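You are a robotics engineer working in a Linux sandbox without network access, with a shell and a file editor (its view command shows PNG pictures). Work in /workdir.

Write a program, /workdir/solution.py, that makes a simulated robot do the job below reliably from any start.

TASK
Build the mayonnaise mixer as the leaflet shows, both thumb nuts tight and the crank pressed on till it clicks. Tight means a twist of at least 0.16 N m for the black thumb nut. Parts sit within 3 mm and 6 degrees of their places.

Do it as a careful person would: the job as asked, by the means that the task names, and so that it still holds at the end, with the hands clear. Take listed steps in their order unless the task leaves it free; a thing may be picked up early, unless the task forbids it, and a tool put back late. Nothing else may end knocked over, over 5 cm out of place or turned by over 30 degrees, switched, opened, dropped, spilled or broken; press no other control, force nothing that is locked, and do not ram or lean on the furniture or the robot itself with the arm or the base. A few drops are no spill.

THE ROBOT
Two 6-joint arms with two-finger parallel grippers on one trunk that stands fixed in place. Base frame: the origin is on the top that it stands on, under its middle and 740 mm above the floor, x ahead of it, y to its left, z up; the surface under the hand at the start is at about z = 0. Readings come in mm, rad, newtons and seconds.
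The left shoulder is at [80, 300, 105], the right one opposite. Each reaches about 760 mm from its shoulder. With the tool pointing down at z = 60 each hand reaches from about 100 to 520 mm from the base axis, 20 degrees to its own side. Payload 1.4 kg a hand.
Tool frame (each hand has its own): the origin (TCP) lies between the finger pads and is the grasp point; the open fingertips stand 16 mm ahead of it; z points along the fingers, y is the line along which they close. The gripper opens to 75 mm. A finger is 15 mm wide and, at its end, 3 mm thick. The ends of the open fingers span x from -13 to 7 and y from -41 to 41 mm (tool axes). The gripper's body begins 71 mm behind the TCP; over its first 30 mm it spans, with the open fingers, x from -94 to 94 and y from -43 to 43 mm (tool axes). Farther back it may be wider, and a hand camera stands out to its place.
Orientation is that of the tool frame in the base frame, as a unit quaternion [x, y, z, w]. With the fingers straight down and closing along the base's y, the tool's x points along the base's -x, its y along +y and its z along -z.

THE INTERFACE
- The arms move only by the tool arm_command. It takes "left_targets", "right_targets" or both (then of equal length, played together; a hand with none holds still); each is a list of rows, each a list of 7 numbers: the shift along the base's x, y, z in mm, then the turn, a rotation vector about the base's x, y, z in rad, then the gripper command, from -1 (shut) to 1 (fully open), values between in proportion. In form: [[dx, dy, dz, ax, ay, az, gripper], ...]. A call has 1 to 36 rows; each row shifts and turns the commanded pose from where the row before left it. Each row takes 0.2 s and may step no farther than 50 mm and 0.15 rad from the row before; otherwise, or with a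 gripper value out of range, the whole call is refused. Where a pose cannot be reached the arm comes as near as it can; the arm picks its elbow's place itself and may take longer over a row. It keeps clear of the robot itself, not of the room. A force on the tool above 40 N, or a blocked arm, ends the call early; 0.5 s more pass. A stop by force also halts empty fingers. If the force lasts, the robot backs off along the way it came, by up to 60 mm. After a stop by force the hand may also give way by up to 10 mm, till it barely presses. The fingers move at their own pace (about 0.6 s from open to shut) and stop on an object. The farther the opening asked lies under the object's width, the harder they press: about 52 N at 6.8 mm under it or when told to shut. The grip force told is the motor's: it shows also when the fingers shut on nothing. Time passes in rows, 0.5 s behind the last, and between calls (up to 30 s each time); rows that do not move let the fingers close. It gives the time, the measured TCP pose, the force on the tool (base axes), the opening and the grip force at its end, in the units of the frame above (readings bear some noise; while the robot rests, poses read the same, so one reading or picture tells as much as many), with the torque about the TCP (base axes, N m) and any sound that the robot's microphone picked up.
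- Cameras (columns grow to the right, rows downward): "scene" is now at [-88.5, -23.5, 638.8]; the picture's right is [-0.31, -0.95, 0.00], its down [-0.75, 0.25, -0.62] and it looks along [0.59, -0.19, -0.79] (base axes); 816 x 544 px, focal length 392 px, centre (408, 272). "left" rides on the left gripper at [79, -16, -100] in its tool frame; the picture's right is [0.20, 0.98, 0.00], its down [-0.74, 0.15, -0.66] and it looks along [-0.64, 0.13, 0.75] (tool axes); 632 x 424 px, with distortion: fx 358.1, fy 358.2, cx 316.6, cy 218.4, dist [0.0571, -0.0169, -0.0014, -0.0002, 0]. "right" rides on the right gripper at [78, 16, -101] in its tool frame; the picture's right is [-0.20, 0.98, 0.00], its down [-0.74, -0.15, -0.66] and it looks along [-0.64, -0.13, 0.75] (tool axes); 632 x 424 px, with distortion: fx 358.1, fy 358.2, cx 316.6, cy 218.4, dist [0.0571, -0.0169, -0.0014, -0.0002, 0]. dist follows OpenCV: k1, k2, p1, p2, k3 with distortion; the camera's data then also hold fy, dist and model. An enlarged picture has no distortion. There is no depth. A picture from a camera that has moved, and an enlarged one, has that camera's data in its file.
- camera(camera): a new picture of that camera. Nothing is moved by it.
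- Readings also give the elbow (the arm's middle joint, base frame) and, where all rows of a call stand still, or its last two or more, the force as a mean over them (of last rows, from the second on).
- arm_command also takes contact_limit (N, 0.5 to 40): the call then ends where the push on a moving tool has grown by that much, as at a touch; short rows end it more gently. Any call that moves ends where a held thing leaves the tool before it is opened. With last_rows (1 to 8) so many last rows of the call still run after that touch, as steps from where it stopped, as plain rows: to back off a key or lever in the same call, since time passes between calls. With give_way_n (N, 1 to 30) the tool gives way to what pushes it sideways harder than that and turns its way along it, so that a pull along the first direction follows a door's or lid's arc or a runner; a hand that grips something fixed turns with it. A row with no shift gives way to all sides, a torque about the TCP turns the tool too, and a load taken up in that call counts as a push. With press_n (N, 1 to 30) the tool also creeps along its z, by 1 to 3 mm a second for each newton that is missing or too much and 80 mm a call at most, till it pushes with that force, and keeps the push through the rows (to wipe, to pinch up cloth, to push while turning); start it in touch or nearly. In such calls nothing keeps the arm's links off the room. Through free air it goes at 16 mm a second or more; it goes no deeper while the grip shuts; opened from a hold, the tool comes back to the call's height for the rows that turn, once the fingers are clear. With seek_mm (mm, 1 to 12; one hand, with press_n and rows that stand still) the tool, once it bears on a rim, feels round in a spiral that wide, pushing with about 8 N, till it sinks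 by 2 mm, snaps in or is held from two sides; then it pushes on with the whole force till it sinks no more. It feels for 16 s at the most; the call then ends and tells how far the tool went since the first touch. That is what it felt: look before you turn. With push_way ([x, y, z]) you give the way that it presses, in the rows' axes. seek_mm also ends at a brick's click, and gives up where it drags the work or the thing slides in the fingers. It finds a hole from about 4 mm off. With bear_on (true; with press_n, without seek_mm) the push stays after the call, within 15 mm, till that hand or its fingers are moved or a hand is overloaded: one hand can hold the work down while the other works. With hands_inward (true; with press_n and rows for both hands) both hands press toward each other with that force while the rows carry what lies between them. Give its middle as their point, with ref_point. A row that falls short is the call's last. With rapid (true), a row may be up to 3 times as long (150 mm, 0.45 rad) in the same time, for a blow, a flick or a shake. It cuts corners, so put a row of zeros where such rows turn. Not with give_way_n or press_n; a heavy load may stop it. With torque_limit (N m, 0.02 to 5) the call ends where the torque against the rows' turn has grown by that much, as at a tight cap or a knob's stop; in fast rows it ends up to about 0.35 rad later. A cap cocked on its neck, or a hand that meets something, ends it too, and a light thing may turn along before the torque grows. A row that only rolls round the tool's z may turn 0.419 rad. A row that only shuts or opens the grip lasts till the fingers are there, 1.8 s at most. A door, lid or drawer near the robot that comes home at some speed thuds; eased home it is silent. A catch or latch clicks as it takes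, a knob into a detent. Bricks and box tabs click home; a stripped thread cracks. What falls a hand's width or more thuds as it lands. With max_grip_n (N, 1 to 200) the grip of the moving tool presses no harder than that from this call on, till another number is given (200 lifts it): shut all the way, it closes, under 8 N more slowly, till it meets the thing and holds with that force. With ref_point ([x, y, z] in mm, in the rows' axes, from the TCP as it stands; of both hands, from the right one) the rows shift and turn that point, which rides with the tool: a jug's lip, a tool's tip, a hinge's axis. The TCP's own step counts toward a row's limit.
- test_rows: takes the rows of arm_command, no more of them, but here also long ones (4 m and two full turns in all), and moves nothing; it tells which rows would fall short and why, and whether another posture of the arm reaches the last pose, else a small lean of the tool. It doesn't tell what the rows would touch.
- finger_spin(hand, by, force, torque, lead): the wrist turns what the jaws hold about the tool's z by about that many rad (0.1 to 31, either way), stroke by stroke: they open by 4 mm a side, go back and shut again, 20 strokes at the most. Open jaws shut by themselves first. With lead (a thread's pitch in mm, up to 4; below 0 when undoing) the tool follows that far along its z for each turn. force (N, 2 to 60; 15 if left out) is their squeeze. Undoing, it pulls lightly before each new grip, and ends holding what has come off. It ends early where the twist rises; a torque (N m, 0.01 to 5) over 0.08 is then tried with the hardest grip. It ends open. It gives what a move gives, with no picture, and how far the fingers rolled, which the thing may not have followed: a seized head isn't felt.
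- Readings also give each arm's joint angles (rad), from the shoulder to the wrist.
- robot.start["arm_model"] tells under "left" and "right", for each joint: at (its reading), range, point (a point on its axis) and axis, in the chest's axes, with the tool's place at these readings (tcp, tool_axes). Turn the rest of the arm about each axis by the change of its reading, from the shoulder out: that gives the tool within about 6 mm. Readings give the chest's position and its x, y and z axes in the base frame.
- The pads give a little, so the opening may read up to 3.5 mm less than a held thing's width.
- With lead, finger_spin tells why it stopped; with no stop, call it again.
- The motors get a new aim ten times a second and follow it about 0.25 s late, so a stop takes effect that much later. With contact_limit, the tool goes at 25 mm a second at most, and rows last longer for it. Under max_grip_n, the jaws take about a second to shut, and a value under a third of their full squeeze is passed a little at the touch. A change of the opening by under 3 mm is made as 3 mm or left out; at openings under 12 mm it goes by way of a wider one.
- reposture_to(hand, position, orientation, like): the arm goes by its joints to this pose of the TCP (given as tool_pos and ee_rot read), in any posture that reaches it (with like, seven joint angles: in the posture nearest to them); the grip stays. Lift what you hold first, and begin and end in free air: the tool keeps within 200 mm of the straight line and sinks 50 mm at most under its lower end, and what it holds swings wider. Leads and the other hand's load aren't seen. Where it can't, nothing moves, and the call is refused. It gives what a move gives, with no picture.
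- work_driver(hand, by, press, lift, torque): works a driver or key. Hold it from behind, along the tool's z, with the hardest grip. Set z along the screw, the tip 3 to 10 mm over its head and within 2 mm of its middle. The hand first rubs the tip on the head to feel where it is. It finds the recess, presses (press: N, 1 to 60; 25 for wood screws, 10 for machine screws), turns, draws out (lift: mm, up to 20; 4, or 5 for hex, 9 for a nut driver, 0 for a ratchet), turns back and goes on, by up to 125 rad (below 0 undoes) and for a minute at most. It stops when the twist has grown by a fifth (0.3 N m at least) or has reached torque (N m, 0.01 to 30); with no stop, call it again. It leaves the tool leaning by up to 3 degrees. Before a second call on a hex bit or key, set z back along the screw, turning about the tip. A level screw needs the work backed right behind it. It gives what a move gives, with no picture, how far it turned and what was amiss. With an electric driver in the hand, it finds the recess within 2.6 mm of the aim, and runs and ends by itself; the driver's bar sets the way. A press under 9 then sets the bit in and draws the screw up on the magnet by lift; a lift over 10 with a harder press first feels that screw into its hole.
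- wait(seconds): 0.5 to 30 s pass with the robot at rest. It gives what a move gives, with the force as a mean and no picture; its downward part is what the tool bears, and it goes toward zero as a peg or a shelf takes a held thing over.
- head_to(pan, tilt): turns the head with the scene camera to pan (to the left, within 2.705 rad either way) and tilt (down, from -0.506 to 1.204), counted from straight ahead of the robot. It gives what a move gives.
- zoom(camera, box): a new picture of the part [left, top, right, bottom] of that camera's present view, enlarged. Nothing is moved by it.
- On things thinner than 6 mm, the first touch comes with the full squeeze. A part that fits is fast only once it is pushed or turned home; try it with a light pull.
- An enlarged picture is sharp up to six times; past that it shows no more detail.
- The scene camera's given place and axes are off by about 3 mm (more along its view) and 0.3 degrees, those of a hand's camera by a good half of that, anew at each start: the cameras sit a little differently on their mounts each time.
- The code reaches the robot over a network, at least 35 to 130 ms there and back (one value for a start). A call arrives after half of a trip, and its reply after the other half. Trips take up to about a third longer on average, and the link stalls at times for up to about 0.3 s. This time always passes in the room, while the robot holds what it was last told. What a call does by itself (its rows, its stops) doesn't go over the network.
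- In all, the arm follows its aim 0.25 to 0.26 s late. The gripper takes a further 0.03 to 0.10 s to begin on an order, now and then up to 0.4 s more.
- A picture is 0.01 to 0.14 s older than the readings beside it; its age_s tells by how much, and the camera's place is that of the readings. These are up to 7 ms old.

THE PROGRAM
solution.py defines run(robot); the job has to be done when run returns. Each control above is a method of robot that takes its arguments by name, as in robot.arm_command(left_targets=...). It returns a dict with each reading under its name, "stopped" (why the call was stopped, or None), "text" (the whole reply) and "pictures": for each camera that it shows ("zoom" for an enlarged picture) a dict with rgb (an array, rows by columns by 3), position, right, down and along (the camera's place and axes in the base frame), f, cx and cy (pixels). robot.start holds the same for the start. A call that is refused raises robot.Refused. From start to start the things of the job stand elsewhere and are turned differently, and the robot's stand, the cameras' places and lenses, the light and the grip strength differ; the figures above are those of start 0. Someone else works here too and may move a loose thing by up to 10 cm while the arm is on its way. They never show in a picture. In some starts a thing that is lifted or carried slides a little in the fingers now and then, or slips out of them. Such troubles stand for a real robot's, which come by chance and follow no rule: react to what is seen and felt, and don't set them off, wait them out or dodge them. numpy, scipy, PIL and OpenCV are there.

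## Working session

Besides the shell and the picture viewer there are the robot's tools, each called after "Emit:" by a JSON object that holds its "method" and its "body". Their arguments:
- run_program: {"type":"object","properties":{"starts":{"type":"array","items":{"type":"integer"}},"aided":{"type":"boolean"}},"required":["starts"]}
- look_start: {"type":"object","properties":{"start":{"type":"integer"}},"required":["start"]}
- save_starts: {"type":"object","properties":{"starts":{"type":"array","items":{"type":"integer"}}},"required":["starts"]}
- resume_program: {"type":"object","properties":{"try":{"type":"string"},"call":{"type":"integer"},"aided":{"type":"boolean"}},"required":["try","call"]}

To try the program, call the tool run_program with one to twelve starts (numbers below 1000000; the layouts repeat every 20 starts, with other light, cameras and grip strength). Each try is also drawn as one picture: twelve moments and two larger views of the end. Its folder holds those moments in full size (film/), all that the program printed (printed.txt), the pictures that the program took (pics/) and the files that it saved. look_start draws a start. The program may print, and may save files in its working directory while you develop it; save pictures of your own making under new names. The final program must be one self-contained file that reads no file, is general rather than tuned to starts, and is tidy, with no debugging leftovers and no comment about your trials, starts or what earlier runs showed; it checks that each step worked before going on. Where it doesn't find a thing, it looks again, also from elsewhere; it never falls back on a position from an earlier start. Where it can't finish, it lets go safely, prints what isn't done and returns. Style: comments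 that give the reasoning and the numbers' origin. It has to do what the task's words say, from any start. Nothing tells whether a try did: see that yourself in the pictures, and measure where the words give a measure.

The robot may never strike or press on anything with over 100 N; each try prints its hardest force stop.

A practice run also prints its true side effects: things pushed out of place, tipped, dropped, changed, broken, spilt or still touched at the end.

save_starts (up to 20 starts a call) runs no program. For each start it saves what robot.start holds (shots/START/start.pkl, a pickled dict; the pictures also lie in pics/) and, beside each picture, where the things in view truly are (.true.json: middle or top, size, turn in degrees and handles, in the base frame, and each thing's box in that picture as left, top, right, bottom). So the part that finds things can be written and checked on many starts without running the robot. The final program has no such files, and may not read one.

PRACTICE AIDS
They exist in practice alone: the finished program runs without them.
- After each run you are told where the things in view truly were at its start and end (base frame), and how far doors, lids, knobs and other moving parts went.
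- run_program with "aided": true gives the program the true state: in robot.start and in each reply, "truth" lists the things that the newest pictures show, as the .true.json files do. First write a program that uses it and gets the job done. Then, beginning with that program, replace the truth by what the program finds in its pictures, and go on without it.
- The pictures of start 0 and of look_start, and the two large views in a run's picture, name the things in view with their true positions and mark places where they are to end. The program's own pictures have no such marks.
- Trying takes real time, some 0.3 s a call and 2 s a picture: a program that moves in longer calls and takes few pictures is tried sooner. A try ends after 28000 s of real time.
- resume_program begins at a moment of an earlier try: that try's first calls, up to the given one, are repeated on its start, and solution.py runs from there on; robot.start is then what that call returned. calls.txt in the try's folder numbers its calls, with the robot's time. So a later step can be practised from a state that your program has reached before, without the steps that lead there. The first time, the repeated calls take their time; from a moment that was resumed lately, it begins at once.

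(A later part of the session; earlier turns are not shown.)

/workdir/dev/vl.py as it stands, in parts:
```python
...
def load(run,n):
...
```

```bash
cd /workdir/dev; cat p8_plan.py
```

```text
from p7_bench import *  #DEV


# ------------------------------------------------------------------ keeping clear

DOWN = np.diag([-1.0, 1.0, -1.0])               # tool axes with the fingers down, closing along y
JOINT_ROOM = 0.05                               # rad kept to a joint's end, for its friction and sag
BACK = 45.0                                     # the hand comes in along its fingers from this far (mm)
AWAY = 28.0                                     # and leaves as far, which takes the fingertips off any part
LIFT = 18.0                                     # a part is lifted this far before it is carried off
HOVER = 3.0                                     # mm over a hole or pin at which it is lined up
ABOVE = 2 * HOVER
FINGERS = 2 * len(FINGER_BALLS)
HEAD_COLUMN = Body("head's column", Shape().turned([(55, 0), (55, 700)]))
# test_rows shows the robot keeping its hand 60 mm from its arm's base axis; 10 more are for the readings' error.
ARM_BASE = Shape().turned([(70, -SHOULDERS["right"][2]), (70, 15)])


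def up(height):
    return pose(Z * height)


def gaps(bench, arm, qs, opening, skip=()):
    """For each posture, how far the fingers, the rest of the arm and what it holds are from all else."""
    centres, radii = arm.balls(qs, opening)
    first_held = len(radii)
    other = bench.watcher if arm is bench.arm else bench.arm
    if arm.held:
        skin, tools = apply(arm.held.local, arm.held.shape.skin), arm.forward(qs)
        centres = np.concatenate([centres, skin @ tools[:, :3, :3].swapaxes(1, 2) + tools[:, None, :3, 3]], 1)
        radii = np.r_[radii, np.zeros(len(skin))]
    least = np.full(centres.shape[:2], 100.0)
    for body in bench.things() + [other.bulk, HEAD_COLUMN]:
        if body is not arm.held and body not in skip:
            local = apply(inv(body.T), centres)
            low, high = body.shape.skin.min(0), body.shape.skin.max(0)
            near = ((local > low - 30 - radii[:, None]) & (local < high + 30 + radii[:, None])).all(-1)
            least[near] = np.minimum(least[near], body.shape.distance(local[near]))
    hand = np.r_[:first_held - sum(map(len, BALLS_ON_LINKS[:3])), first_held:len(radii)]
    upper = first_held - sum(map(len, BALLS_ON_LINKS[:3])) + np.arange(len(BALLS_ON_LINKS[0]))
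    least[:, hand] = np.min([least[:, hand], ARM_BASE.distance(centres[:, hand].reshape(-1, 3) - arm.base).reshape(len(qs), -1),
                             *(norm(centres[:, hand] - centres[:, k, None], axis=2) - radii[k] for k in upper)], 0)
    least -= radii
    return least[:, :FINGERS].min(1), least[:, FINGERS:first_held].min(1), least[:, first_held:].min(1, initial=100)


def between(a, b, step):
    return np.linspace(a, b, int(abs(b - a).max() / step) + 2)


def raised(arm, q, height):
    """A posture like q with the hand higher; it leans forward where the wrist can't keep it upright."""
    T = up(height) @ arm.forward(q)
    across = rot(Z * q[0]) @ Y
    qs = arm.inverse(np.array([moved(T, np.r_[0, 0, 0, -lean * across]) for lean in np.arange(12) * 0.1]))
    return qs[np.argmax(arm.room(qs) > 0.03)]


def route(bench, arm, goal, opening):
    """A way to that posture that keeps 20 mm from everything, or as much as its ends allow."""
    start, rng = arm.q, np.random.default_rng(0)
    ends = np.array([start, goal])
    places, room = arm.forward(ends)[:, :3, 3], np.min(gaps(bench, arm, ends, opening), 0)

    def blocked(a, b):
        qs = between(a, b, 0.025)
        needed = (np.minimum(0.7 * room, room - 1) + 0.2 * cdist(arm.forward(qs)[:, :3, 3], places)).min(1)
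        return (np.min(gaps(bench, arm, qs, opening), 0) < needed.clip(None, 20)).any()

    nodes = [start, goal] + [raised(arm, start + (goal - start) * share, height)
                             for share in (0, 0.5, 1) for height in (40, 90, 150, 220)]
    verdicts = {}
    for _ in range(5):
        nodes = [q for i, q in enumerate(nodes) if i < 2 or arm.room(q) > 0]
        # A joint's turn costs by how far it swings the hand; each corner costs a little, too.
        lengths = cdist(*[np.array(nodes) * [3, 3, 3, 1.5, 1.5, 1]] * 2) + 0.1
        while True:
            for (i, j), bad in verdicts.items():
                if bad:
                    lengths[i, j] = lengths[j, i] = 0
            before, way = dijkstra(lengths, indices=1, return_predecessors=True)[1], [0]
            while way[-1] != 1 and way[-1] >= 0:
                way.append(before[way[-1]])
            if way[-1] < 0:
                break
            for leg in zip(way, way[1:]):
                if leg not in verdicts:
                    verdicts[leg] = blocked(nodes[leg[0]], nodes[leg[1]])
                if verdicts[leg]:
                    break
            else:
                return [nodes[i] for i in way]
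        more = np.array([raised(arm, start + (goal - start) * rng.integers(3) / 2 + rng.normal(0, 0.25, 6), rng.uniform(0, 200))
                         for _ in range(30)])
        more = more[arm.room(more) > 0]
        nodes += list(more[np.min(gaps(bench, arm, more, opening), 0) > 20][:12])
    raise Upset(f"there is no free way for the {arm.side} arm")


def eased(way, step=0.09):
    """Rows along a route that start and end each leg gently, so that nothing swings out of the fingers."""
    rows = []
    for a, b in zip(way, way[1:]):
        n = int(1.5 * (abs(b - a) * [1, 1, 1, 0.7, 0.7, 0.7]).max() / step) + 2
        rows += [a + (b - a) * (1 - np.cos(np.pi * (i + 1) / n)) / 2 for i in range(n)]
    return np.array(rows)


# ------------------------------------------------------------------ choosing a grasp

SIDE_GAP = 5.0                                  # mm between each open finger and the part
TIP_GAP = 1.5                                   # mm between the fingertips and what is under them


@functools.cache
def grasps(kind):
    """Poses of the tool in the part's frame, the width held in each, and what speaks against it."""
    found = []
    for x, y, floor, width, headings, cost in kind.holds:
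        for heading, lean, side in itertools.product(headings, deg(np.arange(-135, 136, 7.5)), deg(kind.sides)):
            if floor + TIP_GAP + width * abs(side) > kind.shape.skin[:, 2].max() - 3:
                continue                        # the higher finger would miss it
            R = rot(Z * heading) @ rot(X * side) @ rot(-Y * lean) @ DOWN
            corners = np.array(list(itertools.product((FINGER[0, 1], FINGER_EDGE), (-width / 2, width / 2), [TIP])))
            place = np.array([x, y, 0]) - R @ [0, 0, TIP - 5]
            place[2] = floor + TIP_GAP - (corners @ R[2]).min()
            # The more upright the fingers, the more of their pads is on the part.
            found.append((pose(place, R), width, cost + 1.5 * abs(lean - 0.1) + 3 * abs(side)))
    for height, heading, side in itertools.product(kind.pinches, ROUND, (-1, 1)):
        R = rot(Z * heading) @ rot(X * side * np.pi / 2) @ DOWN
        found.append((pose(Z * height / 2, R) @ up(5 - TIP), height, 2.5))
    return tuple(map(np.array, zip(*found)))


def strain(bench, part, ways, openings, skip=()):
    """The cost of each way of the tool (ways by steps by pose): nearness to things and to the joints'
    ends. It is infinite where the hand can't go."""
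    arm = bench.arm
    qs = arm.inverse(ways)
    room = arm.room(qs).min(1)
    cost = np.where(room > JOINT_ROOM, 4 * (0.18 - room).clip(0) + 0.15 * abs(qs[:, 0, 4:] - [np.pi / 2, 0]).sum(1), np.inf)
    for opening in np.unique(openings):
        chosen = np.isfinite(cost) & (openings == opening)
        if chosen.any():
            fingers, rest, _ = (gap.reshape(chosen.sum(), -1).min(1)
                                for gap in gaps(bench, arm, qs[chosen].reshape(-1, 6), opening, skip))
            cost[chosen] += np.where((fingers > 0.6) & (rest > 1), 0.06 * (12 - rest).clip(0) + 0.15 * (3 - fingers).clip(0), np.inf)
    return cost


def way_in(tools, height, back=BACK):
    """The poses that a hand goes through at a place: in and out along its fingers, and straight up."""
    return np.stack([tools, *(tools @ up(-share * back) for share in (0.3, 0.6, 1)),
                     up(height / 2) @ tools, up(height) @ tools], 1)


def place_costs(bench, part, goals, grasp, width, height):
    """The cost of bringing the part to each of the goals in that grasp."""
    held, bench.arm.held = bench.arm.held, None
    costs = strain(bench, part, way_in(goals @ grasp, height, AWAY), np.full(len(goals), width + 7), [part])
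    bench.arm.held = held
    return costs


def lift_for(bench, part):
    """How far the part has to rise to be free: off its pin, out of its cup, or just off what it lies on."""
    if isinstance(part, Part) and part.threaded:
        return part.kind.guides[0] + ABOVE - part.height
    return 50 if overlap(part, bench.rack) > -6 else LIFT


def choose_grasp(bench, part, goals, after, height):
    """The best grasp that takes the part from where it is to one of the goals, coming from that
    height above it; after is what each goal costs later on. Gives (cost, grasp, width, goal) or None."""
    poses, widths, costs = grasps(part.kind)
    arm = bench.arm
    picks = way_in(part.T @ poses, lift_for(bench, part))
    # Cheap tests first: the hand has to come from above, and the joints have to reach.
    chosen = np.flatnonzero(picks[:, 0, 2, 2] < -0.3)
    chosen = chosen[arm.room(arm.inverse(picks[chosen])).min(1) > JOINT_ROOM]
    ends = goals @ poses[chosen, None]
    chosen = chosen[(arm.room(arm.inverse(np.stack([ends, up(height) @ ends]))).min(0) > JOINT_ROOM).any(1)]
    if not len(chosen):
        return None
    costs = costs[chosen] + strain(bench, part, picks[chosen, :4], widths[chosen] + 2 * SIDE_GAP)
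    for tool in part.failed:
        costs += 0.7 * (norm(rotvec(picks[chosen, 0, :3, :3] @ tool[:3, :3].T), axis=1) < 0.4)
    best = np.inf, None, None, None
    for cost, i in sorted(zip(costs, chosen)):
        if cost + np.min(after) >= best[0] - 0.15:
            break
        cost += strain(bench, part, picks[i, None, [0, 4, 5]].swapaxes(0, 1), widths[i, None], [part])[0]
        if np.isfinite(cost):
            total = cost + after + place_costs(bench, part, goals, poses[i], widths[i], height)
            best = min(best, (total.min(), poses[i], widths[i], goals[total.argmin()]), key=lambda plan: plan[0])
    return best if np.isfinite(best[0]) else None


def free_spots(bench, part):
    """Places on the board with room for the part and the hand round it, the best first."""
    spots = apply(bench.board.T, [(x, y, BOARD_TOP + 5) for x in range(-160, 161, 20) for y in range(-340, 341, 20)])
    spots = spots[bench.over_board(spots, part.shape.radius + 10)]
    others = [body for body in bench.things() if body not in (part, bench.board, bench.room)]
    room = np.min([body.shape.distance(apply(inv(body.T), spots + Z * z)) - z / 2 for body in others for z in (0, 40, 80)], 0)
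    room -= part.shape.radius
    # The wrist has the most freedom some 370 mm from the shoulder.
    merit = room.clip(None, 60) - 0.2 * abs(norm((spots - bench.arm.base)[:, :2], axis=1) - 370)
    best = []
    for i in np.argsort(-merit):
        if room[i] > 5 and all(norm(spots[i] - other) > 90 for other in best):
            best.append(spots[i])
    return best[:3]


def plan_move(bench, part):
    """The next move of the part: (grasp, width, stop). Where no grasp serves both for taking it and
    for building it in, it is first put down at a stop on the board, turned another way; else stop is None."""
    start, last = part.T, (*part.goals(), part.kind.guides[0] + ABOVE)
    plan = choose_grasp(bench, part, *last)
    if plan:
        return *plan[1:3], None
    for spot in free_spots(bench, part):
        stops = np.array([resting(part.shape, rot(Z * yaw) @ rot(X * deg(tilt)), spot, BOARD_TOP)
                          for tilt in part.kind.down for yaw in ROUND[::2]])
        costs, then = np.full(len(stops), np.inf), last
        for _ in range(2):
            for i in np.flatnonzero(np.isinf(costs)):
                part.T = stops[i]
                costs[i] = (choose_grasp(bench, part, *then) or [np.inf])[0]
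            part.T = start
            then = stops[np.isfinite(costs)], costs[np.isfinite(costs)], LIFT
            if not len(then[0]):
                break
            plan = choose_grasp(bench, part, *then)
            if plan:
                return plan[1:]
    raise Upset(f"the {part.name} can't be taken as it lies")


def longest_stroke(bench, nut):
    """The tool's poses, with the nut right down, through the longest clockwise turn that the arm can
    make; and at which of them it comes and goes. The wrist can't keep the hand upright up there,
    so the hand leans, and circles about the rod."""
    poses, widths, costs = grasps(nut.kind)
    turns = np.array([nut.place @ turn(Z * yaw) for yaw in deg(np.arange(270, -91, -7.5))])
    opening, best = np.full(len(turns), widths[0] + 2 * SIDE_GAP), (3, None, None)
    for grasp, cost in zip(poses[12:25], costs[12:25]):         # those of one heading that lean by up to 45 degrees
        tools = turns @ grasp
        high = up(max(nut.height, 0)) @ tools
        free = np.isfinite(strain(bench, nut, np.stack([tools, high], 1), opening, [nut]))
        doors = strain(bench, nut, np.stack([high, high @ up(-AWAY)], 1), opening, [nut])
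        for first, last in np.flatnonzero(np.diff(np.r_[0, free, 0])).reshape(-1, 2):
            if np.isfinite(doors[first:last].min()) and last - first - 4 * cost > best[0]:
                best = last - first - 4 * cost, tools[first:last], doors[first:last].argmin()
    if best[1] is None:
        raise Upset(f"there is no room to turn the {nut.name}")
    return best[1:]


def view_of(bench, spot):
    """A posture in which the hand's camera looks down on that spot, past the fingers; or None."""
    arm = bench.arm
    eye, ray = arm.camera.local[:3, 3], arm.camera.local[:3, :3] @ unit(np.array([0, -0.15, 1]))
    axes = [rot(Z * heading) @ rot(Y * lean) @ DOWN for heading in ROUND for lean in (0, 0.25, 0.5, 0.75)]
    tools = np.array([pose(spot - R @ (eye + distance * ray), R) for R in axes for distance in (280, 350)])
    qs = arm.inverse(tools)
    tools, qs = (array[arm.room(qs) > 2 * JOINT_ROOM] for array in (tools, qs))
    patch = spot + ring_of(50, 5)
    views = [(hidden(patch, apply(T, eye), bench.things()).mean() + T[2, :3] @ ray, i) for i, T in enumerate(tools)]
    for _, i in sorted(views):
        if np.min(gaps(bench, arm, qs[i, None], FULL_OPENING)) > 25:
            return qs[i]
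```

```bash
cd /workdir/dev; cat p9_job.py; cat ex2.py run_dev.py devlog.py vl.py
```

```text
from p8_plan import *  #DEV


# ------------------------------------------------------------------ the job

PARK = np.array([-2.4, 0.35, 1.15, 1.45, np.pi / 2, 0])     # the right arm, out of the scene camera's view
WATCH = np.array([0.11, 0.09, 1.12, 1.36, 2.57, 1.91])      # the left camera looks at the stand from its side
TRIES = 6                                                   # for each part
# What the scene camera searches: the board with a hand's width round it, and the leaflet.
WORK_PLACE = np.array([(x, y, 0) for x in (110, 580) for y in (-720, 140)]
                      + [(x, y, 150) for x in (230, 560) for y in (-500, 100)] + [(710, y, 270) for y in (-470, -40)], float)


class Job(Bench):
    """The right hand builds. The left one only holds its camera, as the parts lie beyond its reach."""

    # ---- getting about

    def travel(self, goal, opening=None, arm=None):
        arm = arm or self.arm
        if arm.room(goal) < 0:
            raise Upset(f"the {arm.side} arm can't get there")
        wide = arm.opening if opening is None else max(opening, arm.opening)
        way = route(self, arm, goal, wide)
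        arm.follow(eased(way), opening=opening)

    def trim(self, body, goal, tolerance, point=np.zeros(3), yaw=False):
        """Take out what that point of the hand or its load is off to the side, with the wrist alone."""
        for _ in range(6):
            here = apply(body.T, point)
            miss, turned = apply(goal, point) - here, step_to(body.T, goal)[5] if yaw else None
            print('      trim', miss.round(1), np.degrees(step_to(body.T, goal)[3:]).round(1))  #DEV
            step = 0.8 * self.arm.wrist_step(here, miss, turned)
            if max(norm(miss[:2]), 100 * abs(turned or 0)) < tolerance or abs(step).max() < FINEST:
                break
            self.arm.follow([self.arm.q + step], learn=0.3)

    def bring(self, body, goal, tolerance=2.0, point=np.zeros(3), yaw=False):
        """Bring the hand or its load to that pose, through free air."""
        arm = self.arm
        for _ in range(4):
            miss = step_to(body.T, goal)
            print('      bring', miss[:3].round(1), np.degrees(miss[3:]).round(1))  #DEV
            if norm(miss[:2]) < 2.5 and abs(miss[2]) < max(tolerance, 1.5) and norm(miss[3:]) < deg(1.5):
                break
            arm.follow(arm.line(goal @ inv(body.T) @ arm.tool.T))
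            if norm(step_to(body.T, goal)[:3]) > 11 + 0.1 * norm(miss[:3]):
                raise Upset("something is in the hand's way")
        self.trim(body, goal, tolerance, point, yaw)

    # ---- getting ready

    def fit_camera_to_fingers(self):
        """The camera sits a little differently each time; the open fingers in its picture tell how."""
        arm = self.arm
        fingers = [Body("finger", finger_outline(side), pose(Y * side * arm.opening / 2), arm.tool) for side in (1, -1)]
        before = arm.camera.local  #DEV
        _, seen = fit([Picture(self.robot.start["pictures"]["right"], arm.camera)], fingers, {arm.camera: loose(1.7, 0.17)}, [], 12)
        print('camera', step_to(before, arm.camera.local).round(3), list(seen.values()))  #DEV

    def get_ready(self):
        arm, watcher = self.arm, self.watcher
        self.fit_camera_to_fingers()
        arm.follow(eased([arm.q, PARK]))
        self.robot.head_to(pan=-0.45, tilt=0.85)
        self.head.T = camera_pose(self.robot.camera(camera="scene")["pictures"]["scene"])
        picture = self.enlarged("scene", WORK_PLACE, 0.5)
        self.find_fixtures(picture)
        if not self.fixtures:
            raise Upset("the stand isn't to be seen")
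        self.find_parts(picture, 110)
        record("survey", [picture], self.things(), self.blockers())  #DEV
        pictures = [picture]
        # Till its camera has placed it, a hand may be 25 mm off, so the first look is from high up.
        overview = pose(self.stand.T[:3, 3] + [-40, -215, 225], rot(Z * -0.7) @ rot(-Y * 0.35) @ rot(Z * 1.6) @ DOWN)
        for hand, posture, opening in ((watcher, WATCH, 3), (arm, arm.inverse(overview), FULL_OPENING)):
            self.travel(posture, opening, hand)
            pictures.append(self.picture(hand.side))
            sure = self.place_camera(hand, pictures[-1])
            print(hand.side, sure, np.degrees(hand.inverse(hand.tool.T) - hand.read).round(1))  #DEV
        # Seen from three sides, things are placed better than from one.
        free = {part: doubt_at_rest(part) for part in self.parts if part.known}
        free.update({self.head: loose(1, 0.1), watcher.tool: loose(4, 0.5), arm.tool: loose(4, 0.5), self.leaflet: loose(3, 1),
                     self.stand: loose(1, 0.01, z=0.01, yaw=0.5), self.board: loose(1, 0.01, z=0.01, yaw=0.5)})
        fit(pictures, self.things(), free, self.blockers(), 8)
        record("three views", pictures, self.things(), self.blockers())  #DEV
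        for hand in (watcher, arm):
            hand.learn_offset()
        print('offset', np.degrees(arm.offset).round(1))  #DEV

    # ---- finding things again

    def take_stock(self, wanted):
        """With the arm out of the way, see where everything is now. If the wanted part doesn't
        show, the other cameras look for it."""
        self.travel(PARK)
        picture = self.enlarged("scene", WORK_PLACE, 0.5)
        self.check_fixtures(picture)
        self.check_parts(picture)
        self.find_parts(picture, 110)
        record("stock", [picture], self.things(), self.blockers())  #DEV
        spots = apply(self.board.T, list(itertools.product((-130, 0, 130), (-320, -160, 0, 160, 300), [BOARD_TOP])))
        # First where the scene camera can't see, and near where the part last was.
        covered = hidden(spots, self.head.T[:3, 3], self.blockers())
        for spot in spots[np.argsort(norm(spots - middle_of(wanted), axis=1) - 200 * covered)]:
            if wanted.known:
                return
            posture = view_of(self, spot)
            if posture is not None:
                self.travel(posture, FULL_OPENING)
                self.look()
                picture = self.picture("right")
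                self.find_parts(picture, 200)
                record("search", [picture], self.things(), self.blockers())  #DEV

    def back_off(self):
        """Draw the fingers back, or else lift them."""
        arm = self.arm
        for goal in (arm.tool.T @ up(-AWAY), up(AWAY) @ arm.tool.T, arm.tool.T @ up(-AWAY / 2)):
            if arm.room(arm.inverse(goal)) > 0:
                return arm.follow(arm.line(goal, 5), learn=0)

    def free_hand(self):
        """After an upset: put what the fingers still hold back where it was, and get clear."""
        arm, part = self.arm, self.arm.held
        arm.relax()
        if part and arm.opening > max(arm.grip - 3, 1.5) and part.came_from is not None:
            stop, part.came_from = part.came_from, None         # it is tried only once
            arm.follow(arm.line(up(lift_for(self, part)) @ arm.tool.T, 4), learn=0)
            self.see(part, loose(4, 8))
            self.set_down(part, stop)
        elif part:
            self.let_go(part, None)
            part.known = False
        else:
            arm.send([arm.aim], opening=arm.opening + 9)
            self.back_off()

    # ---- taking a part

    def see(self, part, doubt, point=None):
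        """Measure the part's pose anew; it has to be there."""
        subjects = {part: doubt}
        if point is not None and isinstance(part.bearer, Part):
            subjects[part.bearer] = loose(0.4, 0.5, z=0.2, yaw=2 if part.bearer.kind.spins else 0.3)
        before = part.T
        self.look(subjects, point)
        d = step_to(before, part.T); print('      part', d[:3].round(1), np.degrees(d[3:]).round(1), 'at', middle_of(part).round(1))  #DEV
        if self.seen.get(part, 0) < 0.55:
            part.T = before
            part.known = part is self.arm.held
            raise Upset(f"the {part.name} isn't where it was")

    def take(self, part, grasp, width):
        arm = self.arm
        print('   grasp', grasp[:3, 3].round(), (part.T @ grasp)[:3, 2].round(2), 'q', arm.inverse(part.T @ grasp).round(2))  #DEV
        self.travel(arm.inverse(part.T @ grasp @ up(-BACK)), width + 2 * SIDE_GAP)
        for back, nearer in ((BACK, 22), (22, 0)):
            self.see(part, doubt_at_rest(part))
            self.bring(arm.tool, part.T @ grasp @ up(-back), 3)
            self.bring(arm.tool, part.T @ grasp @ up(-nearer), 3 if nearer else 1.5)
        part.failed.append(arm.tool.T)
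        arm.send([arm.aim], opening=0, max_grip_n=200)
        print('   opening', arm.opening, width, arm.reply['right_finger_force'])  #DEV
        if not -min(4.5, 0.8 * width) < arm.opening - width < 2.5:
            raise Upset(f"the fingers didn't close on the {part.name} as they should")
        height, part.came_from = lift_for(self, part), part.T
        part.attach(arm.tool)
        arm.held, arm.grip = part, arm.opening
        # The jaws have pushed it to their middle.
        part.local = pose(-Y * apply(part.local, grasp[:3, 3])[1]) @ part.local
        arm.follow(arm.line(up(height) @ arm.tool.T, 4), learn=0)
        self.see(part, loose(1.5, 3))

    # ---- putting it down

    def let_go(self, part, bearer):
        arm = self.arm
        arm.relax()
        part.attach(bearer)
        arm.held = None
        arm.send([arm.aim], opening=arm.opening + 9)
        self.back_off()

    def set_down(self, part, stop):
        """Put the part down on the board, or back where it was."""
        arm, height = self.arm, lift_for(self, Body("", part.shape, stop))
        self.travel(raised(arm, arm.inverse(up(height) @ stop @ inv(part.local)), 3))
        for gap in (height, 4):
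            self.see(part, loose(1.5, 2))
            self.bring(part, up(gap) @ stop, 1.5)
        arm.follow(arm.line(up(stop[2, 3] - part.T[2, 3] - 1.5) @ arm.tool.T, 2), learn=0)
        self.let_go(part, None)
        part.T = stop
        self.see(part, doubt_at_rest(part))

    # ---- putting it in its place

    def over_seat(self, part, height):
        """The pose at that height over the seat that is nearest to the part's own, and the point of
        the part that is then level with the first thing that it has to go into or over."""
        seat = part.place @ up(height)
        yaw = rotvec(inv(seat) @ part.T)[2] if part.kind.spins else 0
        tilt = min(part.kind.play, key=lambda tilt: abs(rotvec(inv(seat) @ part.T)[0] - deg(tilt)))
        return (seat @ turn(Z * yaw) @ turn(X * deg(tilt)),
                Z * np.clip(part.kind.guides[0] - height, 0, part.shape.skin[:, 2].max()))

    def line_up(self, part, height):
        for _ in range(4):
            goal, point = self.over_seat(part, height)
            self.bring(part, goal, 1, point, not part.kind.spins)
            self.see(part, loose(0.7, 1), apply(part.T, point))
            goal, point = self.over_seat(part, height)
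            miss = step_to(part.T @ pose(point), goal @ pose(point))
            print('    lined up?', miss[:3].round(1), np.degrees(miss[3:]).round(1))  #DEV
            if norm(miss[:2]) < 1 and abs(miss[2]) < 2 and norm(miss[3:]) < deg(1.5):
                break
        self.trim(part, goal, 0.6, point, not part.kind.spins)

    def lower(self, part, height, stride):
        """Lower the part to that height. Returns whether it got there."""
        arm, idle = self.arm, 0
        while part.height > height + 1 and idle < 2:
            before = part.height
            goal, point = self.over_seat(part, max(before - stride, height - 1))
            shift = apply(goal, point) - apply(part.T, point)
            arm.follow(arm.line(pose(shift) @ arm.tool.T, 2), learn=0, force=-2.0 * idle * Z)
            idle = 0 if before - part.height > 0.7 else idle + 1
            goal, point = self.over_seat(part, part.height)
            print('      lower', round(part.height, 1), (apply(goal, point) - apply(part.T, point))[:2].round(1), arm.reply['right_ft_force'])  #DEV
        return idle < 2

    def seat(self, part):
        guides = part.kind.guides
        for guide, below in zip(guides, guides[1:] + [-HOVER - 1]):
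            for _ in range(5):
                self.line_up(part, guide + HOVER)
                if self.lower(part, guide - 4, 3):
                    break
            else:
                raise Upset(f"the {part.name} doesn't go in")
            self.lower(part, below + HOVER, 8)
        if part.height > 3:
            raise Upset(f"the {part.name} doesn't go all the way down")

    def carry(self, part, width):
        """Carry the part over its seat."""
        arm, grasp, height = self.arm, inv(part.local), part.kind.guides[0] + ABOVE
        goals, costs = part.goals()
        costs = costs + place_costs(self, part, goals, grasp, width, height)
        if not np.isfinite(costs.min()):
            raise Upset(f"the {part.name} can't be put in as it is held")
        self.travel(raised(arm, arm.inverse(up(height) @ goals[costs.argmin()] @ grasp), 12))
        self.see(part, loose(1.5, 2), part.T[:3, 3])

    def check(self, part):
        self.see(part, loose(1, 2), middle_of(part))
        print('   seated', step_to(part.place, part.T).round(2))  #DEV

    def build_in(self, part):
        for _ in range(4):
            if not part.known:
                raise Upset(f"the {part.name} isn't to be found")
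            grasp, width, stop = plan_move(self, part)
            self.take(part, grasp, width)
            if stop is None:
                break
            self.set_down(part, stop)
            part.failed.pop()
            checkpoint(self, part.name + ' again')  #DEV
        self.carry(part, width)
        if 'strap' in part.name or 'nut' in part.name or 'crank' in part.name: checkpoint(self, part.name + ' carried'); self.experiment(part)  #DEV
        if 'strap' not in part.name:  #DEV
            self.seat(part)
        self.let_go(part, part.bearer)
        self.check(part)

    def experiment(self, part):  #DEV
        import ex2; getattr(ex2, part.name.split()[-1])(self, part)  #DEV

    def build(self):
        for part in self.parts:
            for attempt in range(0 if part.done else TRIES):
                checkpoint(self, part.name)  #DEV
                try:
                    if attempt:
                        self.free_hand()
                    if attempt or not part.known:
                        self.take_stock(part)
                    self.build_in(part)
                    part.done = True
                    break
                except Upset as upset:
                    print(f"{part.name}: {upset}")
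            if not part.done:
                return
from p9_job import *
def truth(job,name):
    r=job.robot.camera(camera='scene')
    return [(t['centre'],t.get('yaw'),t.get('tilt')) for t in r.get('truth') or [] if name in t['name'] and t['centre'][2]>100]
def rep(arm,tag):
    r=arm.reply; J=jacobian(arm.q); tw=(STIFFNESS*(arm.aim-arm.read)); w=np.linalg.solve(J.T,tw)
    print(tag,'t',r['time_s'],'F',r['right_ft_force'],'M',r['right_torque'],'op',arm.opening,r['right_finger_force'],'lag',(1000*(arm.aim-arm.read)).round(),'Mz',round(w[5]/1000,3))
def go(job):
    arm=job.arm; nut=arm.held
    yaw=lambda T: np.arctan2(T[1,1],T[0,1])
    A=nut.place
    path=arm.inverse(np.array([A@turn(-Z*a)@inv(A)@arm.tool.T for a in deg(np.arange(1,9)*7.5)]))
    path=path[:np.argmin(np.r_[arm.room(path)>.03,False])]; print(len(path))
    arm.follow(path,learn=0,force=-3*Z); rep(arm,'first'); print(truth(job,'nut'))
    job.let_go(nut,nut.bearer); print(truth(job,'nut'))
    job.see(nut,loose(3,1),middle_of(nut)); print('height',nut.height)
    st,door=longest_stroke(job,nut); print('stroke',len(st),door,np.degrees([yaw(st[0]),yaw(st[-1]),yaw(arm.tool.T)]),np.degrees(angle(st[0][:3,2],-Z)))
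    job.travel(arm.inverse(up(nut.height)@st[door]@up(-AWAY)),36); job.look()
    job.bring(arm.tool,up(nut.height)@st[door]@up(-AWAY),2)
    job.bring(arm.tool,up(nut.height)@st[door],2)
    arm.follow(arm.inverse(up(nut.height)@st[door::-1]))
    for block in range(8):
        qs=arm.inverse(up(max(nut.height-.5,0))@st)
        for k in range(3):
            arm.send([arm.aim],opening=0,max_grip_n=[8,12,8,8,8,8,8,8][block]); 
            arm.follow(qs[1:],learn=0); rep(arm,'turn')
            arm.send([arm.aim],opening=36)
            print('   ',truth(job,'nut'))
            arm.follow(qs[-3::-1],learn=0.3); print('    back',step_to(arm.tool.T,arm.forward(qs[0]))[:3].round(1))
        job.see(nut,loose(1,1),middle_of(nut)); print('height',nut.height)
        checkpoint(job,'nut block')
    raise SystemError
import sys; sys.path.insert(0,'/workdir/dev')
from p9_job import *
import devlog, pickle, traceback
np.set_printoptions(linewidth=200,suppress=True,precision=3)
def run(robot):
    robot=devlog.Counting(robot)
    try:
        if robot.start['time_s']>0: job=devlog.restore(robot); import ex2; ex2.go(job)
        else: job=Job(robot); job.get_ready()
        job.build()
    except Exception: traceback.print_exc(file=sys.stdout)
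    devlog.save(); pickle.dump(robot.truth,open('truth.pkl','wb'))
"""development only: logs"""
import pickle, os, time, numpy as np, cv2
ON=[True]; N=[0]; T0=time.time(); CALLS=[]
def trace(arm,rows,aim,options):
    r=arm.reply; s=arm.side
    CALLS.append(dict(t=r['time_s'],n=len(rows),aim=np.array(aim),read=arm.read.copy(),lags=arm.lags.copy(),F=r[s+'_ft_force'],M=r[s+'_torque'],opening=arm.opening,T=arm.tool.T,text=r['text'][:0],stopped=r['stopped']))
    extra=[l for l in r['text'].splitlines() if any(w in l.lower() for w in('sound','click','thud','crack','hear'))]
    if abs(aim-arm.read).max()>.07 and len(rows)<36: print('   SHORT',(aim-arm.read).round(3),[l for l in r['text'].splitlines() if not l.startswith(('left_','right_','chest','head','time_s'))])
    if extra: print('   SOUND',extra)
def record(tag,pictures,bodies,blockers):
    if not ON[0]: return
    from dbg import overlay
    os.makedirs('looks',exist_ok=True); N[0]+=1
    data=dict(tag=tag,pictures=[dict(jpg=cv2.imencode('.jpg',p.rgb,[cv2.IMWRITE_JPEG_QUALITY,97])[1],f=p.f,centre=p.centre,T=p.camera.T,cam=p.camera.name) for p in pictures],
              bodies={b.name:b.T for b in bodies},arm=[(b.T,b.shape.balls) for b in blockers if b.name.endswith(' arm')])
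    pickle.dump(data,open('looks/%03d_%s.pkl'%(N[0],tag.replace(' ','_')),'wb'))
    return N[0]
def save(): pickle.dump(CALLS,open('calls.pkl','wb'))
class Counting:
    """wraps the robot: counts calls, for resume_program"""
    def __init__(s,robot): s._r=robot; s.start=robot.start; s.Refused=robot.Refused; s.n=0; s.last=robot.start; s.truth={}
    def __getattr__(s,name):
        f=getattr(s._r,name)
        def call(**k):
            s.n+=1; r=f(**k); s.last=r if 'time_s' in r else s.last
            for t in r.get('truth') or []: s.truth.setdefault(s.n,[]).append(t)
            return r
        return call
def _shared(robot):
    from p4_parts import KINDS
    d={'robot':robot}
    for k,v in KINDS.items(): d['kind '+k]=v; d['shape '+k]=v.shape
    return d
def checkpoint(job,name):
    robot=job.robot; ids={id(v):k for k,v in _shared(robot).items()}
    class P(pickle.Pickler):
        def persistent_id(s,o): return ids.get(id(o))
    job.arm.take(robot.wait(seconds=0.5))
    for a in (job.arm,job.watcher): a.reply={k:v for k,v in dict(a.reply).items() if k!='pictures'}
    os.makedirs('/workdir/states',exist_ok=True)
    key=state_key(robot.last)
    with open('/workdir/states/%s.pkl'%key,'wb') as f: P(f).dump((job,robot.n))
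    print('== %s  call %d  t %.0f  real %.0f'%(name,robot.n,robot.last['time_s'],time.time()-T0),flush=True)
def state_key(r): return '%.1f_%.0f'%(r['time_s'],1000*r['left_joint angles'][1])
def restore(robot):
    import glob
    sh=_shared(robot)
    class U(pickle.Unpickler):
        def persistent_load(s,k): return sh[k]
    t=robot.start['time_s']; fs=glob.glob('/workdir/states/*.pkl')
    def cost(f):
        a,b=os.path.basename(f)[:-4].split('_'); return abs(float(a)-t)+abs(float(b)-1000*robot.start['left_joint angles'][1])
    f=min(fs,key=cost); print('restoring',f,cost(f))
    job,robot.n=U(open(f,'rb')).load(); print('joint mismatch',(job.arm.read-np.delete(robot.start['right_joint angles'],2)).round(3))
    for a in (job.arm,job.watcher):
        if hasattr(a,'fixes'):
            from p5_arm import links,SHOULDERS,deg
            read,T=a.read,a.tool.T; a.error,a.unsure=np.zeros(9),np.diag(np.r_[deg([1,1,1,4,4,4]),20,20,20]**2)
            for q,o in a.fixes: a.read=q; a.tool.T=links(q+o,SHOULDERS[a.side])[3]; a.learn_offset()
            a.read=read; a.tool.T=T; a.learn_offset(); del a.fixes; print(a.error)
    from p4_parts import parts_in_order
    for p,new in zip(job.parts,parts_in_order(job.stand)): p.seat=new.seat; p.__dict__.update({k:v for k,v in new.__dict__.items() if k not in p.__dict__})
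    job.arm.__dict__.setdefault("grip",job.arm.opening)
    job.arm.take(robot.start); return job
"""view looks: vl.py RUN n1,n2,.. [width]  -> /tmp/s.jpg"""
import sys,glob; sys.path.insert(0,'/workdir/dev')
from dbg import *
from p9_job import *
class R: pass
def load(run,n):
    f=glob.glob(f'/workdir/runs/{int(run):03d}_*/looks/{int(n):03d}_*.pkl')[0]; d=pickle.load(open(f,'rb'))
    r=R(); r.start=pickle.load(open('/workdir/shots/0/start.pkl','rb')); b=Job(r)
    allb={x.name:x for x in [b.stand,b.foot,b.board,b.rack,b.leaflet,b.rests,b.room]+b.parts}
    bodies=[]
    for k,T in d['bodies'].items(): allb[k].parent=None
    for k,T in d['bodies'].items(): allb[k].T=T; bodies.append(allb[k])
    arms=[Body('arm',Shape().beads(bl),T,grow=1) for T,bl in d['arm']]
    pics=[Picture(dict(rgb=cv2.imdecode(p['jpg'],1),f=p['f'],cx=p['centre'][0]+.5,cy=p['centre'][1]+.5),Body(p['cam'],T=p['T'])) for p in d['pictures']]
    return d,allb,bodies,arms,pics
if __name__=='__main__':
    ims=[]; raw='raw' in sys.argv
    for n in sys.argv[2].split(','):
        n,_,which=n.partition(':')
        d,allb,bodies,arms,pics=load(sys.argv[1],n)
        for i,p in enumerate(pics):
            if not which or str(i) in which: ims.append(cv2.putText(p.rgb.copy() if raw else overlay(p,bodies,bodies+arms,spacing=5),f'{n} {d["tag"]}',(5,20),0,.6,(255,255,0),2))
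    sheet(ims,'/tmp/s.jpg',int(sys.argv[3]) if len(sys.argv)>3 else 2,int(sys.argv[4]) if len(sys.argv)>4 and sys.argv[4].isdigit() else None)
```

```bash
cd /workdir; cut -c1-220 runs/021_start3/printed.txt | tail -90; cat /tmp/ed.py; ls runs/021_start3 | head -20
```

```text
    back [ 1.9 -0.1 -0.3]
    look 4 sure 1.05 hand [ 0.1 -0.8 -0.1] offset [ 0.  -0.3  0.6  4.   0.2 -3.3] {'left thumb nut': 0.99}
      part [ 0.  -0.3 -1.4] [-0.1 -0.1  0. ] at [ 302.9 -154.7  185.1]
height 3.158237596639907
== nut block  call 535  t 717  real 113
turn t 723.1 F [-1.4, -2.6, -0.4] M [0.12, 0.01, 0.09] op 25.3 10.5 lag [  2.  20. -26.  17.  -2.   8.] Mz -0.463
    [([305.0, -160.0, 186.0], -146.0, 0)]
    back [ 0.3 -0.6 -0.4]
turn t 735.6 F [-1.7, -4.4, -0.6] M [0.02, 0.07, 0.08] op 25.8 10.2 lag [  5.  24. -34.  28.  -4.  15.] Mz -0.666
    [([305.0, -160.0, 185.0], 77.0, 0)]
    back [ 1.3 -1.3 -0.6]
turn t 748.1 F [-0.2, -2.8, 0.2] M [0.02, 0.07, 0.05] op 26.2 11.7 lag [  4.  24. -31.  24.  -8.   6.] Mz -0.552
    [([305.0, -160.0, 185.0], -59.0, 0)]
    back [ 1.5 -0.1 -1.1]
    look 5 sure 1.04 hand [-0.4  0.3  0. ] offset [ 0.1 -0.3  0.6  4.   0.1 -3.4] {'left thumb nut': 0.92}
      part [-0.2  0.  -1.2] [0.  0.1 0. ] at [ 302.7 -154.7  183.8]
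height 1.9147459000315337
== nut block  call 554  t 756  real 157
turn t 762.9 F [-0.9, -3.2, -0.6] M [0.16, -0.02, 0.09] op 26.2 10.7 lag [  4.  16. -17.   8.   0.  10.] Mz -0.348
    [([305.0, -160.0, 185.0], 166.0, 0)]
    back [-1.4 -0.2 -0. ]
turn t 775.6 F [-1.3, -2.8, -0.8] M [0.21, -0.04, 0.1] op 25.5 10.1 lag [  4.  20. -30.  19.   5.  14.] Mz -0.532
    [([305.0, -160.0, 184.0], 33.0, 0)]
    back [-0.6  0.5 -0.7]
turn t 787.7 F [-0.8, -2.2, 0.1] M [0.05, 0.05, 0.07] op 25.8 12.0 lag [  4.  23. -27.  19.   8.  14.] Mz -0.519
    [([305.0, -160.0, 184.0], -103.0, 0)]
    back [0.5 0.2 0. ]
    look 6 sure 1.04 hand [ 0.2  0.3 -0.3] offset [ 0.1 -0.3  0.6  3.9  0.2 -3.2] {'left thumb nut': 0.96}
      part [-0.   0.1 -0.9] [-0.2  0.1  0. ] at [ 302.7 -154.6  182.9]
height 0.9941623487952995
== nut block  call 573  t 796  real 206
turn t 802.3 F [-1.1, -2.3, 0.1] M [0.03, 0.11, 0.06] op 26.2 10.8 lag [  6.  24. -30.  23.  11.  19.] Mz -0.606
    [([305.0, -160.0, 183.0], 121.0, 0)]
    back [ 1.2 -0.8  0.4]
turn t 814.8 F [-1.6, -3.1, -0.6] M [0.07, 0.03, 0.08] op 26.0 10.6 lag [  4.  21. -31.  21.   4.  13.] Mz -0.551
    [([305.0, -160.0, 183.0], -13.0, 0)]
    back [-0.5  0.2 -0.6]
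turn t 827.5 F [-1.3, -3.0, 0.3] M [0.19, -0.03, 0.06] op 25.5 10.4 lag [  4.  17. -23.  12.   6.   8.] Mz -0.383
    [([305.0, -160.0, 183.0], -147.0, 0)]
    back [ 1.4 -0.5  1.1]
    look 7 sure 1.03 hand [-0.1 -0.   0.6] offset [ 0.1 -0.4  0.6  4.   0.2 -3.2] {'left thumb nut': 0.98}
      part [-0.1 -0.1 -1.2] [0.2 0.  0. ] at [ 302.6 -154.7  181.8]
height -0.18397287809634122
== nut block  call 592  t 835  real 260
turn t 841.6 F [-0.6, -3.6, 0.3] M [0.0, 0.07, 0.07] op 25.8 11.2 lag [  6.  17. -23.  15.   7.  16.] Mz -0.47
    [([305.0, -160.0, 182.0], 77.0, 0)]
    back [ 0.4 -0.6  0. ]
turn t 854.0 F [-1.1, -2.4, 0.5] M [0.08, -0.01, 0.12] op 26.2 8.1 lag [  4.  16. -21.   8.  16.  14.] Mz -0.389
    [([305.0, -160.0, 182.0], -45.0, 0)]
    back [ 0.3  0.3 -0.7]
turn t 866.3 F [-2.0, -2.1, -0.9] M [0.11, 0.0, 0.23] op 26.5 9.5 lag [  2.  21. -23.  11.  18.  23.] Mz -0.523
    [([305.0, -160.0, 182.0], -54.0, 0)]
    back [-0.2 -0.2 -0.2]
    look 8 sure 1.04 hand [-0.1  0.1 -0.1] offset [ 0.2 -0.3  0.6  4.   0.2 -3.2] {'left thumb nut': 0.98}
      part [ 0.1  0.1 -0.6] [-0.1  0.3  0. ] at [ 302.7 -154.6  181.1]
height -0.8275452785055961
== nut block  call 611  t 874  real 310
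turn t 881.0 F [-1.1, -2.0, 0.4] M [0.08, 0.02, 0.19] op 26.5 9.3 lag [  2.  17. -19.   8.  14.  22.] Mz -0.477
    [([305.0, -160.0, 182.0], -55.0, 0)]
    back [ 0.8  0.3 -1.1]
turn t 893.5 F [-1.6, -2.2, 0.0] M [0.07, -0.03, 0.2] op 26.5 8.7 lag [ -1.  25. -23.  13.   6.  13.] Mz -0.496
    [([305.0, -160.0, 182.0], -56.0, 0)]
    back [ 1.  -0.1 -0.6]
turn t 905.9 F [-1.7, -2.4, 0.3] M [0.03, -0.02, 0.19] op 26.7 8.5 lag [  1.  26. -29.  15.  14.  19.] Mz -0.579
    [([305.0, -160.0, 182.0], -56.0, 0)]
    back [ 1.  -0.4 -0.6]
    look 9 sure 1.04 hand [ 0.1 -0.1 -0. ] offset [ 0.1 -0.3  0.6  4.   0.1 -3.3] {'left thumb nut': 0.98}
      part [-0.  -0.1 -0.1] [ 0.   0.2 -0. ] at [ 302.7 -154.7  181. ]
height -0.896119798646879
== nut block  call 630  t 914  real 360
turn t 920.5 F [-1.8, -3.5, -0.3] M [0.06, -0.02, 0.17] op 26.5 8.2 lag [  2.  24. -22.  13.   7.  19.] Mz -0.538
    [([305.0, -160.0, 182.0], -57.0, 0)]
    back [ 0.7 -0.3  0.1]
turn t 933.0 F [-1.9, -1.6, -1.5] M [0.09, -0.02, 0.18] op 26.5 8.2 lag [  3.  18. -19.   6.  14.  21.] Mz -0.467
    [([305.0, -160.0, 182.0], -58.0, 0)]
    back [ 2.  -0.7 -1.1]
turn t 945.5 F [-2.1, -3.3, -1.0] M [0.11, -0.09, 0.19] op 26.5 8.6 lag [  1.  26. -22.   9.  12.  21.] Mz -0.552
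    [([305.0, -160.0, 182.0], -58.0, 0)]
    back [1.2 0.5 0.4]
    look 10 sure 1.02 hand [-0.1  0.3 -0. ] offset [ 0.1 -0.4  0.6  3.9  0.1 -3.3] {'left thumb nut': 0.97}
      part [-0.1 -0.1 -0. ] [-0.  0. -0.] at [ 302.7 -154.8  181. ]
height -0.9455001798569072
== nut block  call 649  t 953  real 406
Traceback (most recent call last):
  File "solution.py", line 8, in run
    if robot.start['time_s']>0: job=devlog.restore(robot); import ex2; ex2.go(job)
                                                                       ~~~~~~^^^^^
  File "/workdir/dev/ex2.py", line 32, in go
    raise SystemError
SystemError
def sub(f,a,b,n=1):
    f='/workdir/dev/'+f
    s=open(f).read(); assert s.count(a)>=1,(f,a); open(f,'w').write(s.replace(a,b) if n==0 else s.replace(a,b,n))
def between(f,a,b,new):
    f='/workdir/dev/'+f
    s=open(f).read(); i=s.index(a); j=s.index(b,i) if b else len(s); open(f,'w').write(s[:i]+new+s[j:])
calls.pkl
calls.txt
film
film.png
looks
pics
printed.txt
solution.py
truth.pkl
```

View /workdir/runs/021_start3/film.png

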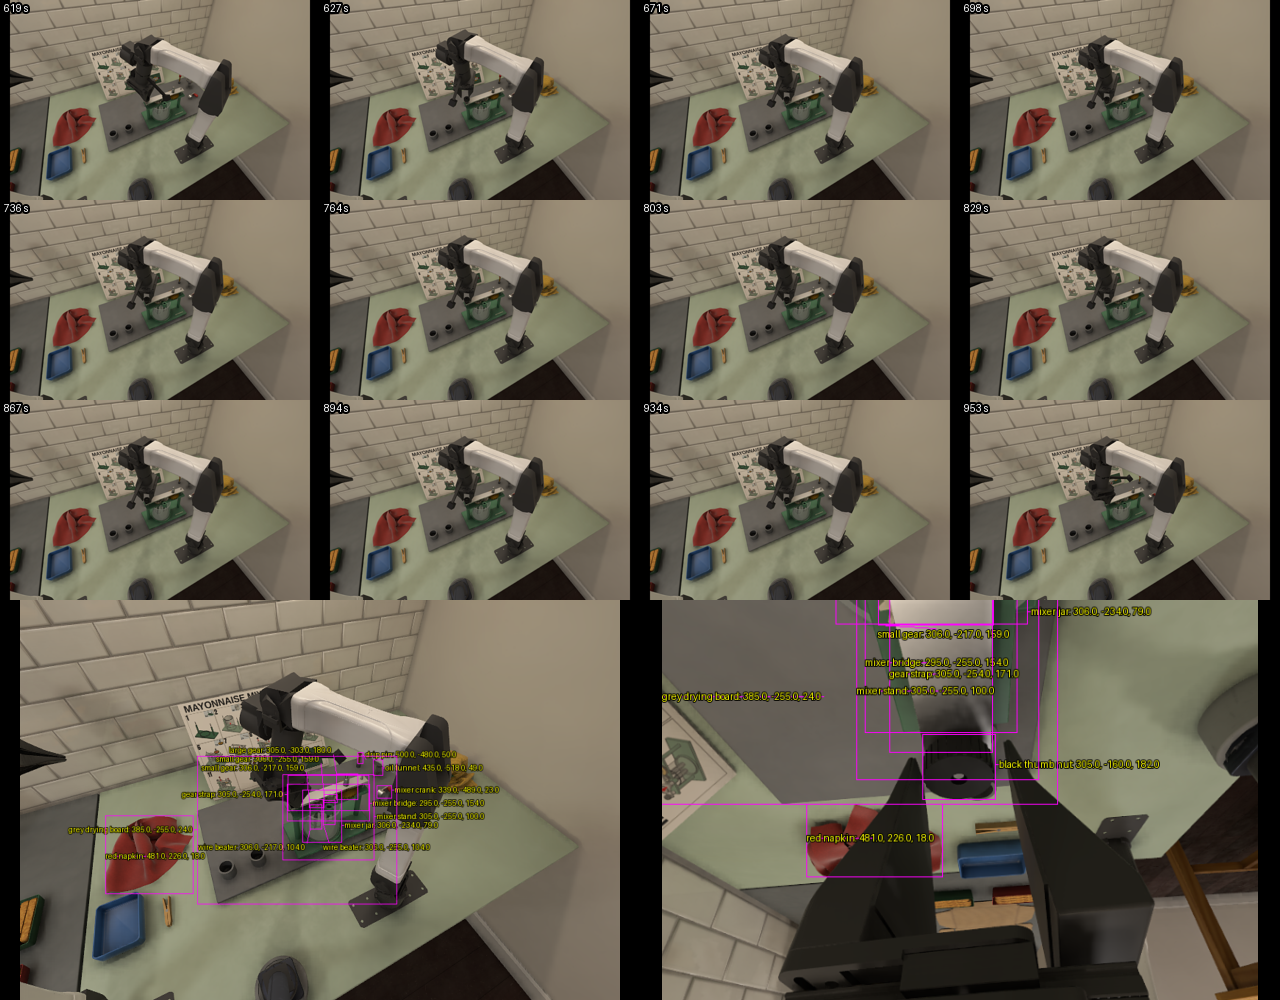

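```bash
cd /workdir; python - <<'E'
import pickle,json
s=pickle.load(open('shots/3/start.pkl','rb'))
print(s.keys())
print(s['text'][:200] if 'text' in s else '')
import glob
for f in glob.glob('shots/3/pics/*scene*.true.json'):
    d=json.load(open(f))
    for t in (d if isinstance(d,list) else d.get('things',d)): print(t)
E
```

```text
dict_keys(['stopped', 'text', 'time_s', 'left_tool_pos', 'left_ee_rot', 'left_ft_force', 'left_torque', 'left_opening', 'left_finger_force', 'left_joint angles', 'left_elbow', 'right_tool_pos', 'right_ee_rot', 'right_ft_force', 'right_torque', 'right_opening', 'right_finger_force', 'right_joint angles', 'right_elbow', 'chest position', 'chest axes', 'head pan, tilt', 'pictures', 'arm_model'])
time_s: 0.0
left_tool_pos: [398.7, 291.5, 106.7]
left_ee_rot: [-0.003, 1.0, -0.011, -0.001]
left_ft_force: [-0.1, -0.6, -0.3]
left_torque: [0.01, -0.03, 0.0]
left_opening: 75.0
left_finger_force: 0.0

{'name': 'mixer jar', 'centre': [424.0, 21.0, 65.0], 'size': [104.0, 104.0, 105.0], 'yaw': -70.0, 'tilt': 0, 'foot_top_z': [12.0, 117.0], 'box': [207, 301, 280, 375]}
{'name': 'mixer bridge', 'centre': [499.0, -245.0, 26.0], 'size': [214.0, 74.0, 28.0], 'yaw': -90.0, 'tilt': 0, 'foot_top_z': [12.0, 40.0], 'box': [309, 257, 396, 304]}
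{'name': 'wire beater', 'centre': [290.0, 40.0, 76.0], 'size': [37.0, 36.0, 127.0], 'yaw': -90.0, 'tilt': 0, 'foot_top_z': [12.0, 139.0], 'box': [230, 372, 265, 412]}
{'name': 'small gear', 'centre': [193.0, -406.0, 7.0], 'size': [34.0, 34.0, 15.0], 'yaw': -84.0, 'tilt': 0, 'foot_top_z': [0.0, 15.0], 'box': [475, 338, 494, 355]}
{'name': 'wire beater', 'centre': [485.0, -96.0, 76.0], 'size': [37.0, 36.0, 127.0], 'yaw': 31.0, 'tilt': 0, 'foot_top_z': [12.0, 139.0], 'box': [278, 271, 303, 313]}
{'name': 'small gear', 'centre': [271.0, -445.0, 19.0], 'size': [34.0, 34.0, 15.0], 'yaw': 40.0, 'tilt': 0, 'foot_top_z': [12.0, 27.0], 'box': [468, 304, 486, 319]}
{'name': 'large gear', 'centre': [497.0, -410.0, 41.0], 'size': [57.0, 57.0, 58.0], 'yaw': 131.0, 'tilt': 0, 'foot_top_z': [12.0, 70.0], 'box': [401, 243, 424, 268]}
{'name': 'gear strap', 'centre': [425.0, -245.0, 23.0], 'size': [214.0, 28.0, 6.0], 'yaw': -90.0, 'tilt': 0, 'foot_top_z': [20.0, 26.0], 'box': [323, 278, 410, 323]}
{'name': 'oil funnel', 'centre': [435.0, -518.0, 49.0], 'size': [48.0, 48.0, 73.0], 'yaw': 32.0, 'tilt': 0, 'foot_top_z': [12.0, 85.0], 'box': [452, 233, 472, 261]}
{'name': 'drip pin', 'centre': [500.0, -480.0, 50.0], 'size': [16.0, 16.0, 76.0], 'yaw': -90.0, 'tilt': 0, 'foot_top_z': [12.0, 88.0], 'box': [432, 227, 438, 247]}
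{'name': 'black thumb nut', 'centre': [207.0, -458.0, 8.0], 'size': [27.0, 26.0, 16.0], 'yaw': -129.0, 'tilt': 0, 'foot_top_z': [0.0, 16.0], 'box': [493, 324, 506, 337]}
{'name': 'black thumb nut', 'centre': [410.0, -451.0, 20.0], 'size': [27.0, 26.0, 16.0], 'yaw': 111.0, 'tilt': 0, 'foot_top_z': [12.0, 28.0], 'box': [439, 267, 450, 277]}
{'name': 'mixer crank', 'centre': [339.0, -489.0, 23.0], 'size': [61.0, 23.0, 37.0], 'yaw': -76.0, 'tilt': 89, 'foot_top_z': [8.0, 37.0], 'box': [460, 273, 486, 291]}
{'name': 'red napkin', 'centre': [481.0, 226.0, 18.0], 'corners': [[355.0, 229.0, 2.0], [459.0, 111.0, 1.0], [558.0, 227.0, 19.0], [422.0, 334.0, 2.0]], 'top_z': 52.0, 'own_corners': [[499.0, 219.0, 8.0], [533.0, 145.0, 10.0], [459.0, 111.0, 1.0], [379.0, 328.0, 1.0]], 'lies_open': 0.33, 'box': [76, 337, 207, 458]}
{'name': 'blue peg tin', 'centre': [270.0, 290.0, 15.0], 'size': [90.0, 120.0, 30.0], 'yaw': -90.0, 'tilt': 0, 'foot_top_z': [0.0, 30.0], 'box': [56, 452, 139, 544]}
{'name': 'clothes peg', 'centre': [260.0, 195.0, 6.0], 'size': [16.0, 72.0, 11.0], 'yaw': -90.0, 'tilt': 0, 'foot_top_z': [0.0, 11.0], 'box': [163, 453, 179, 501]}
```

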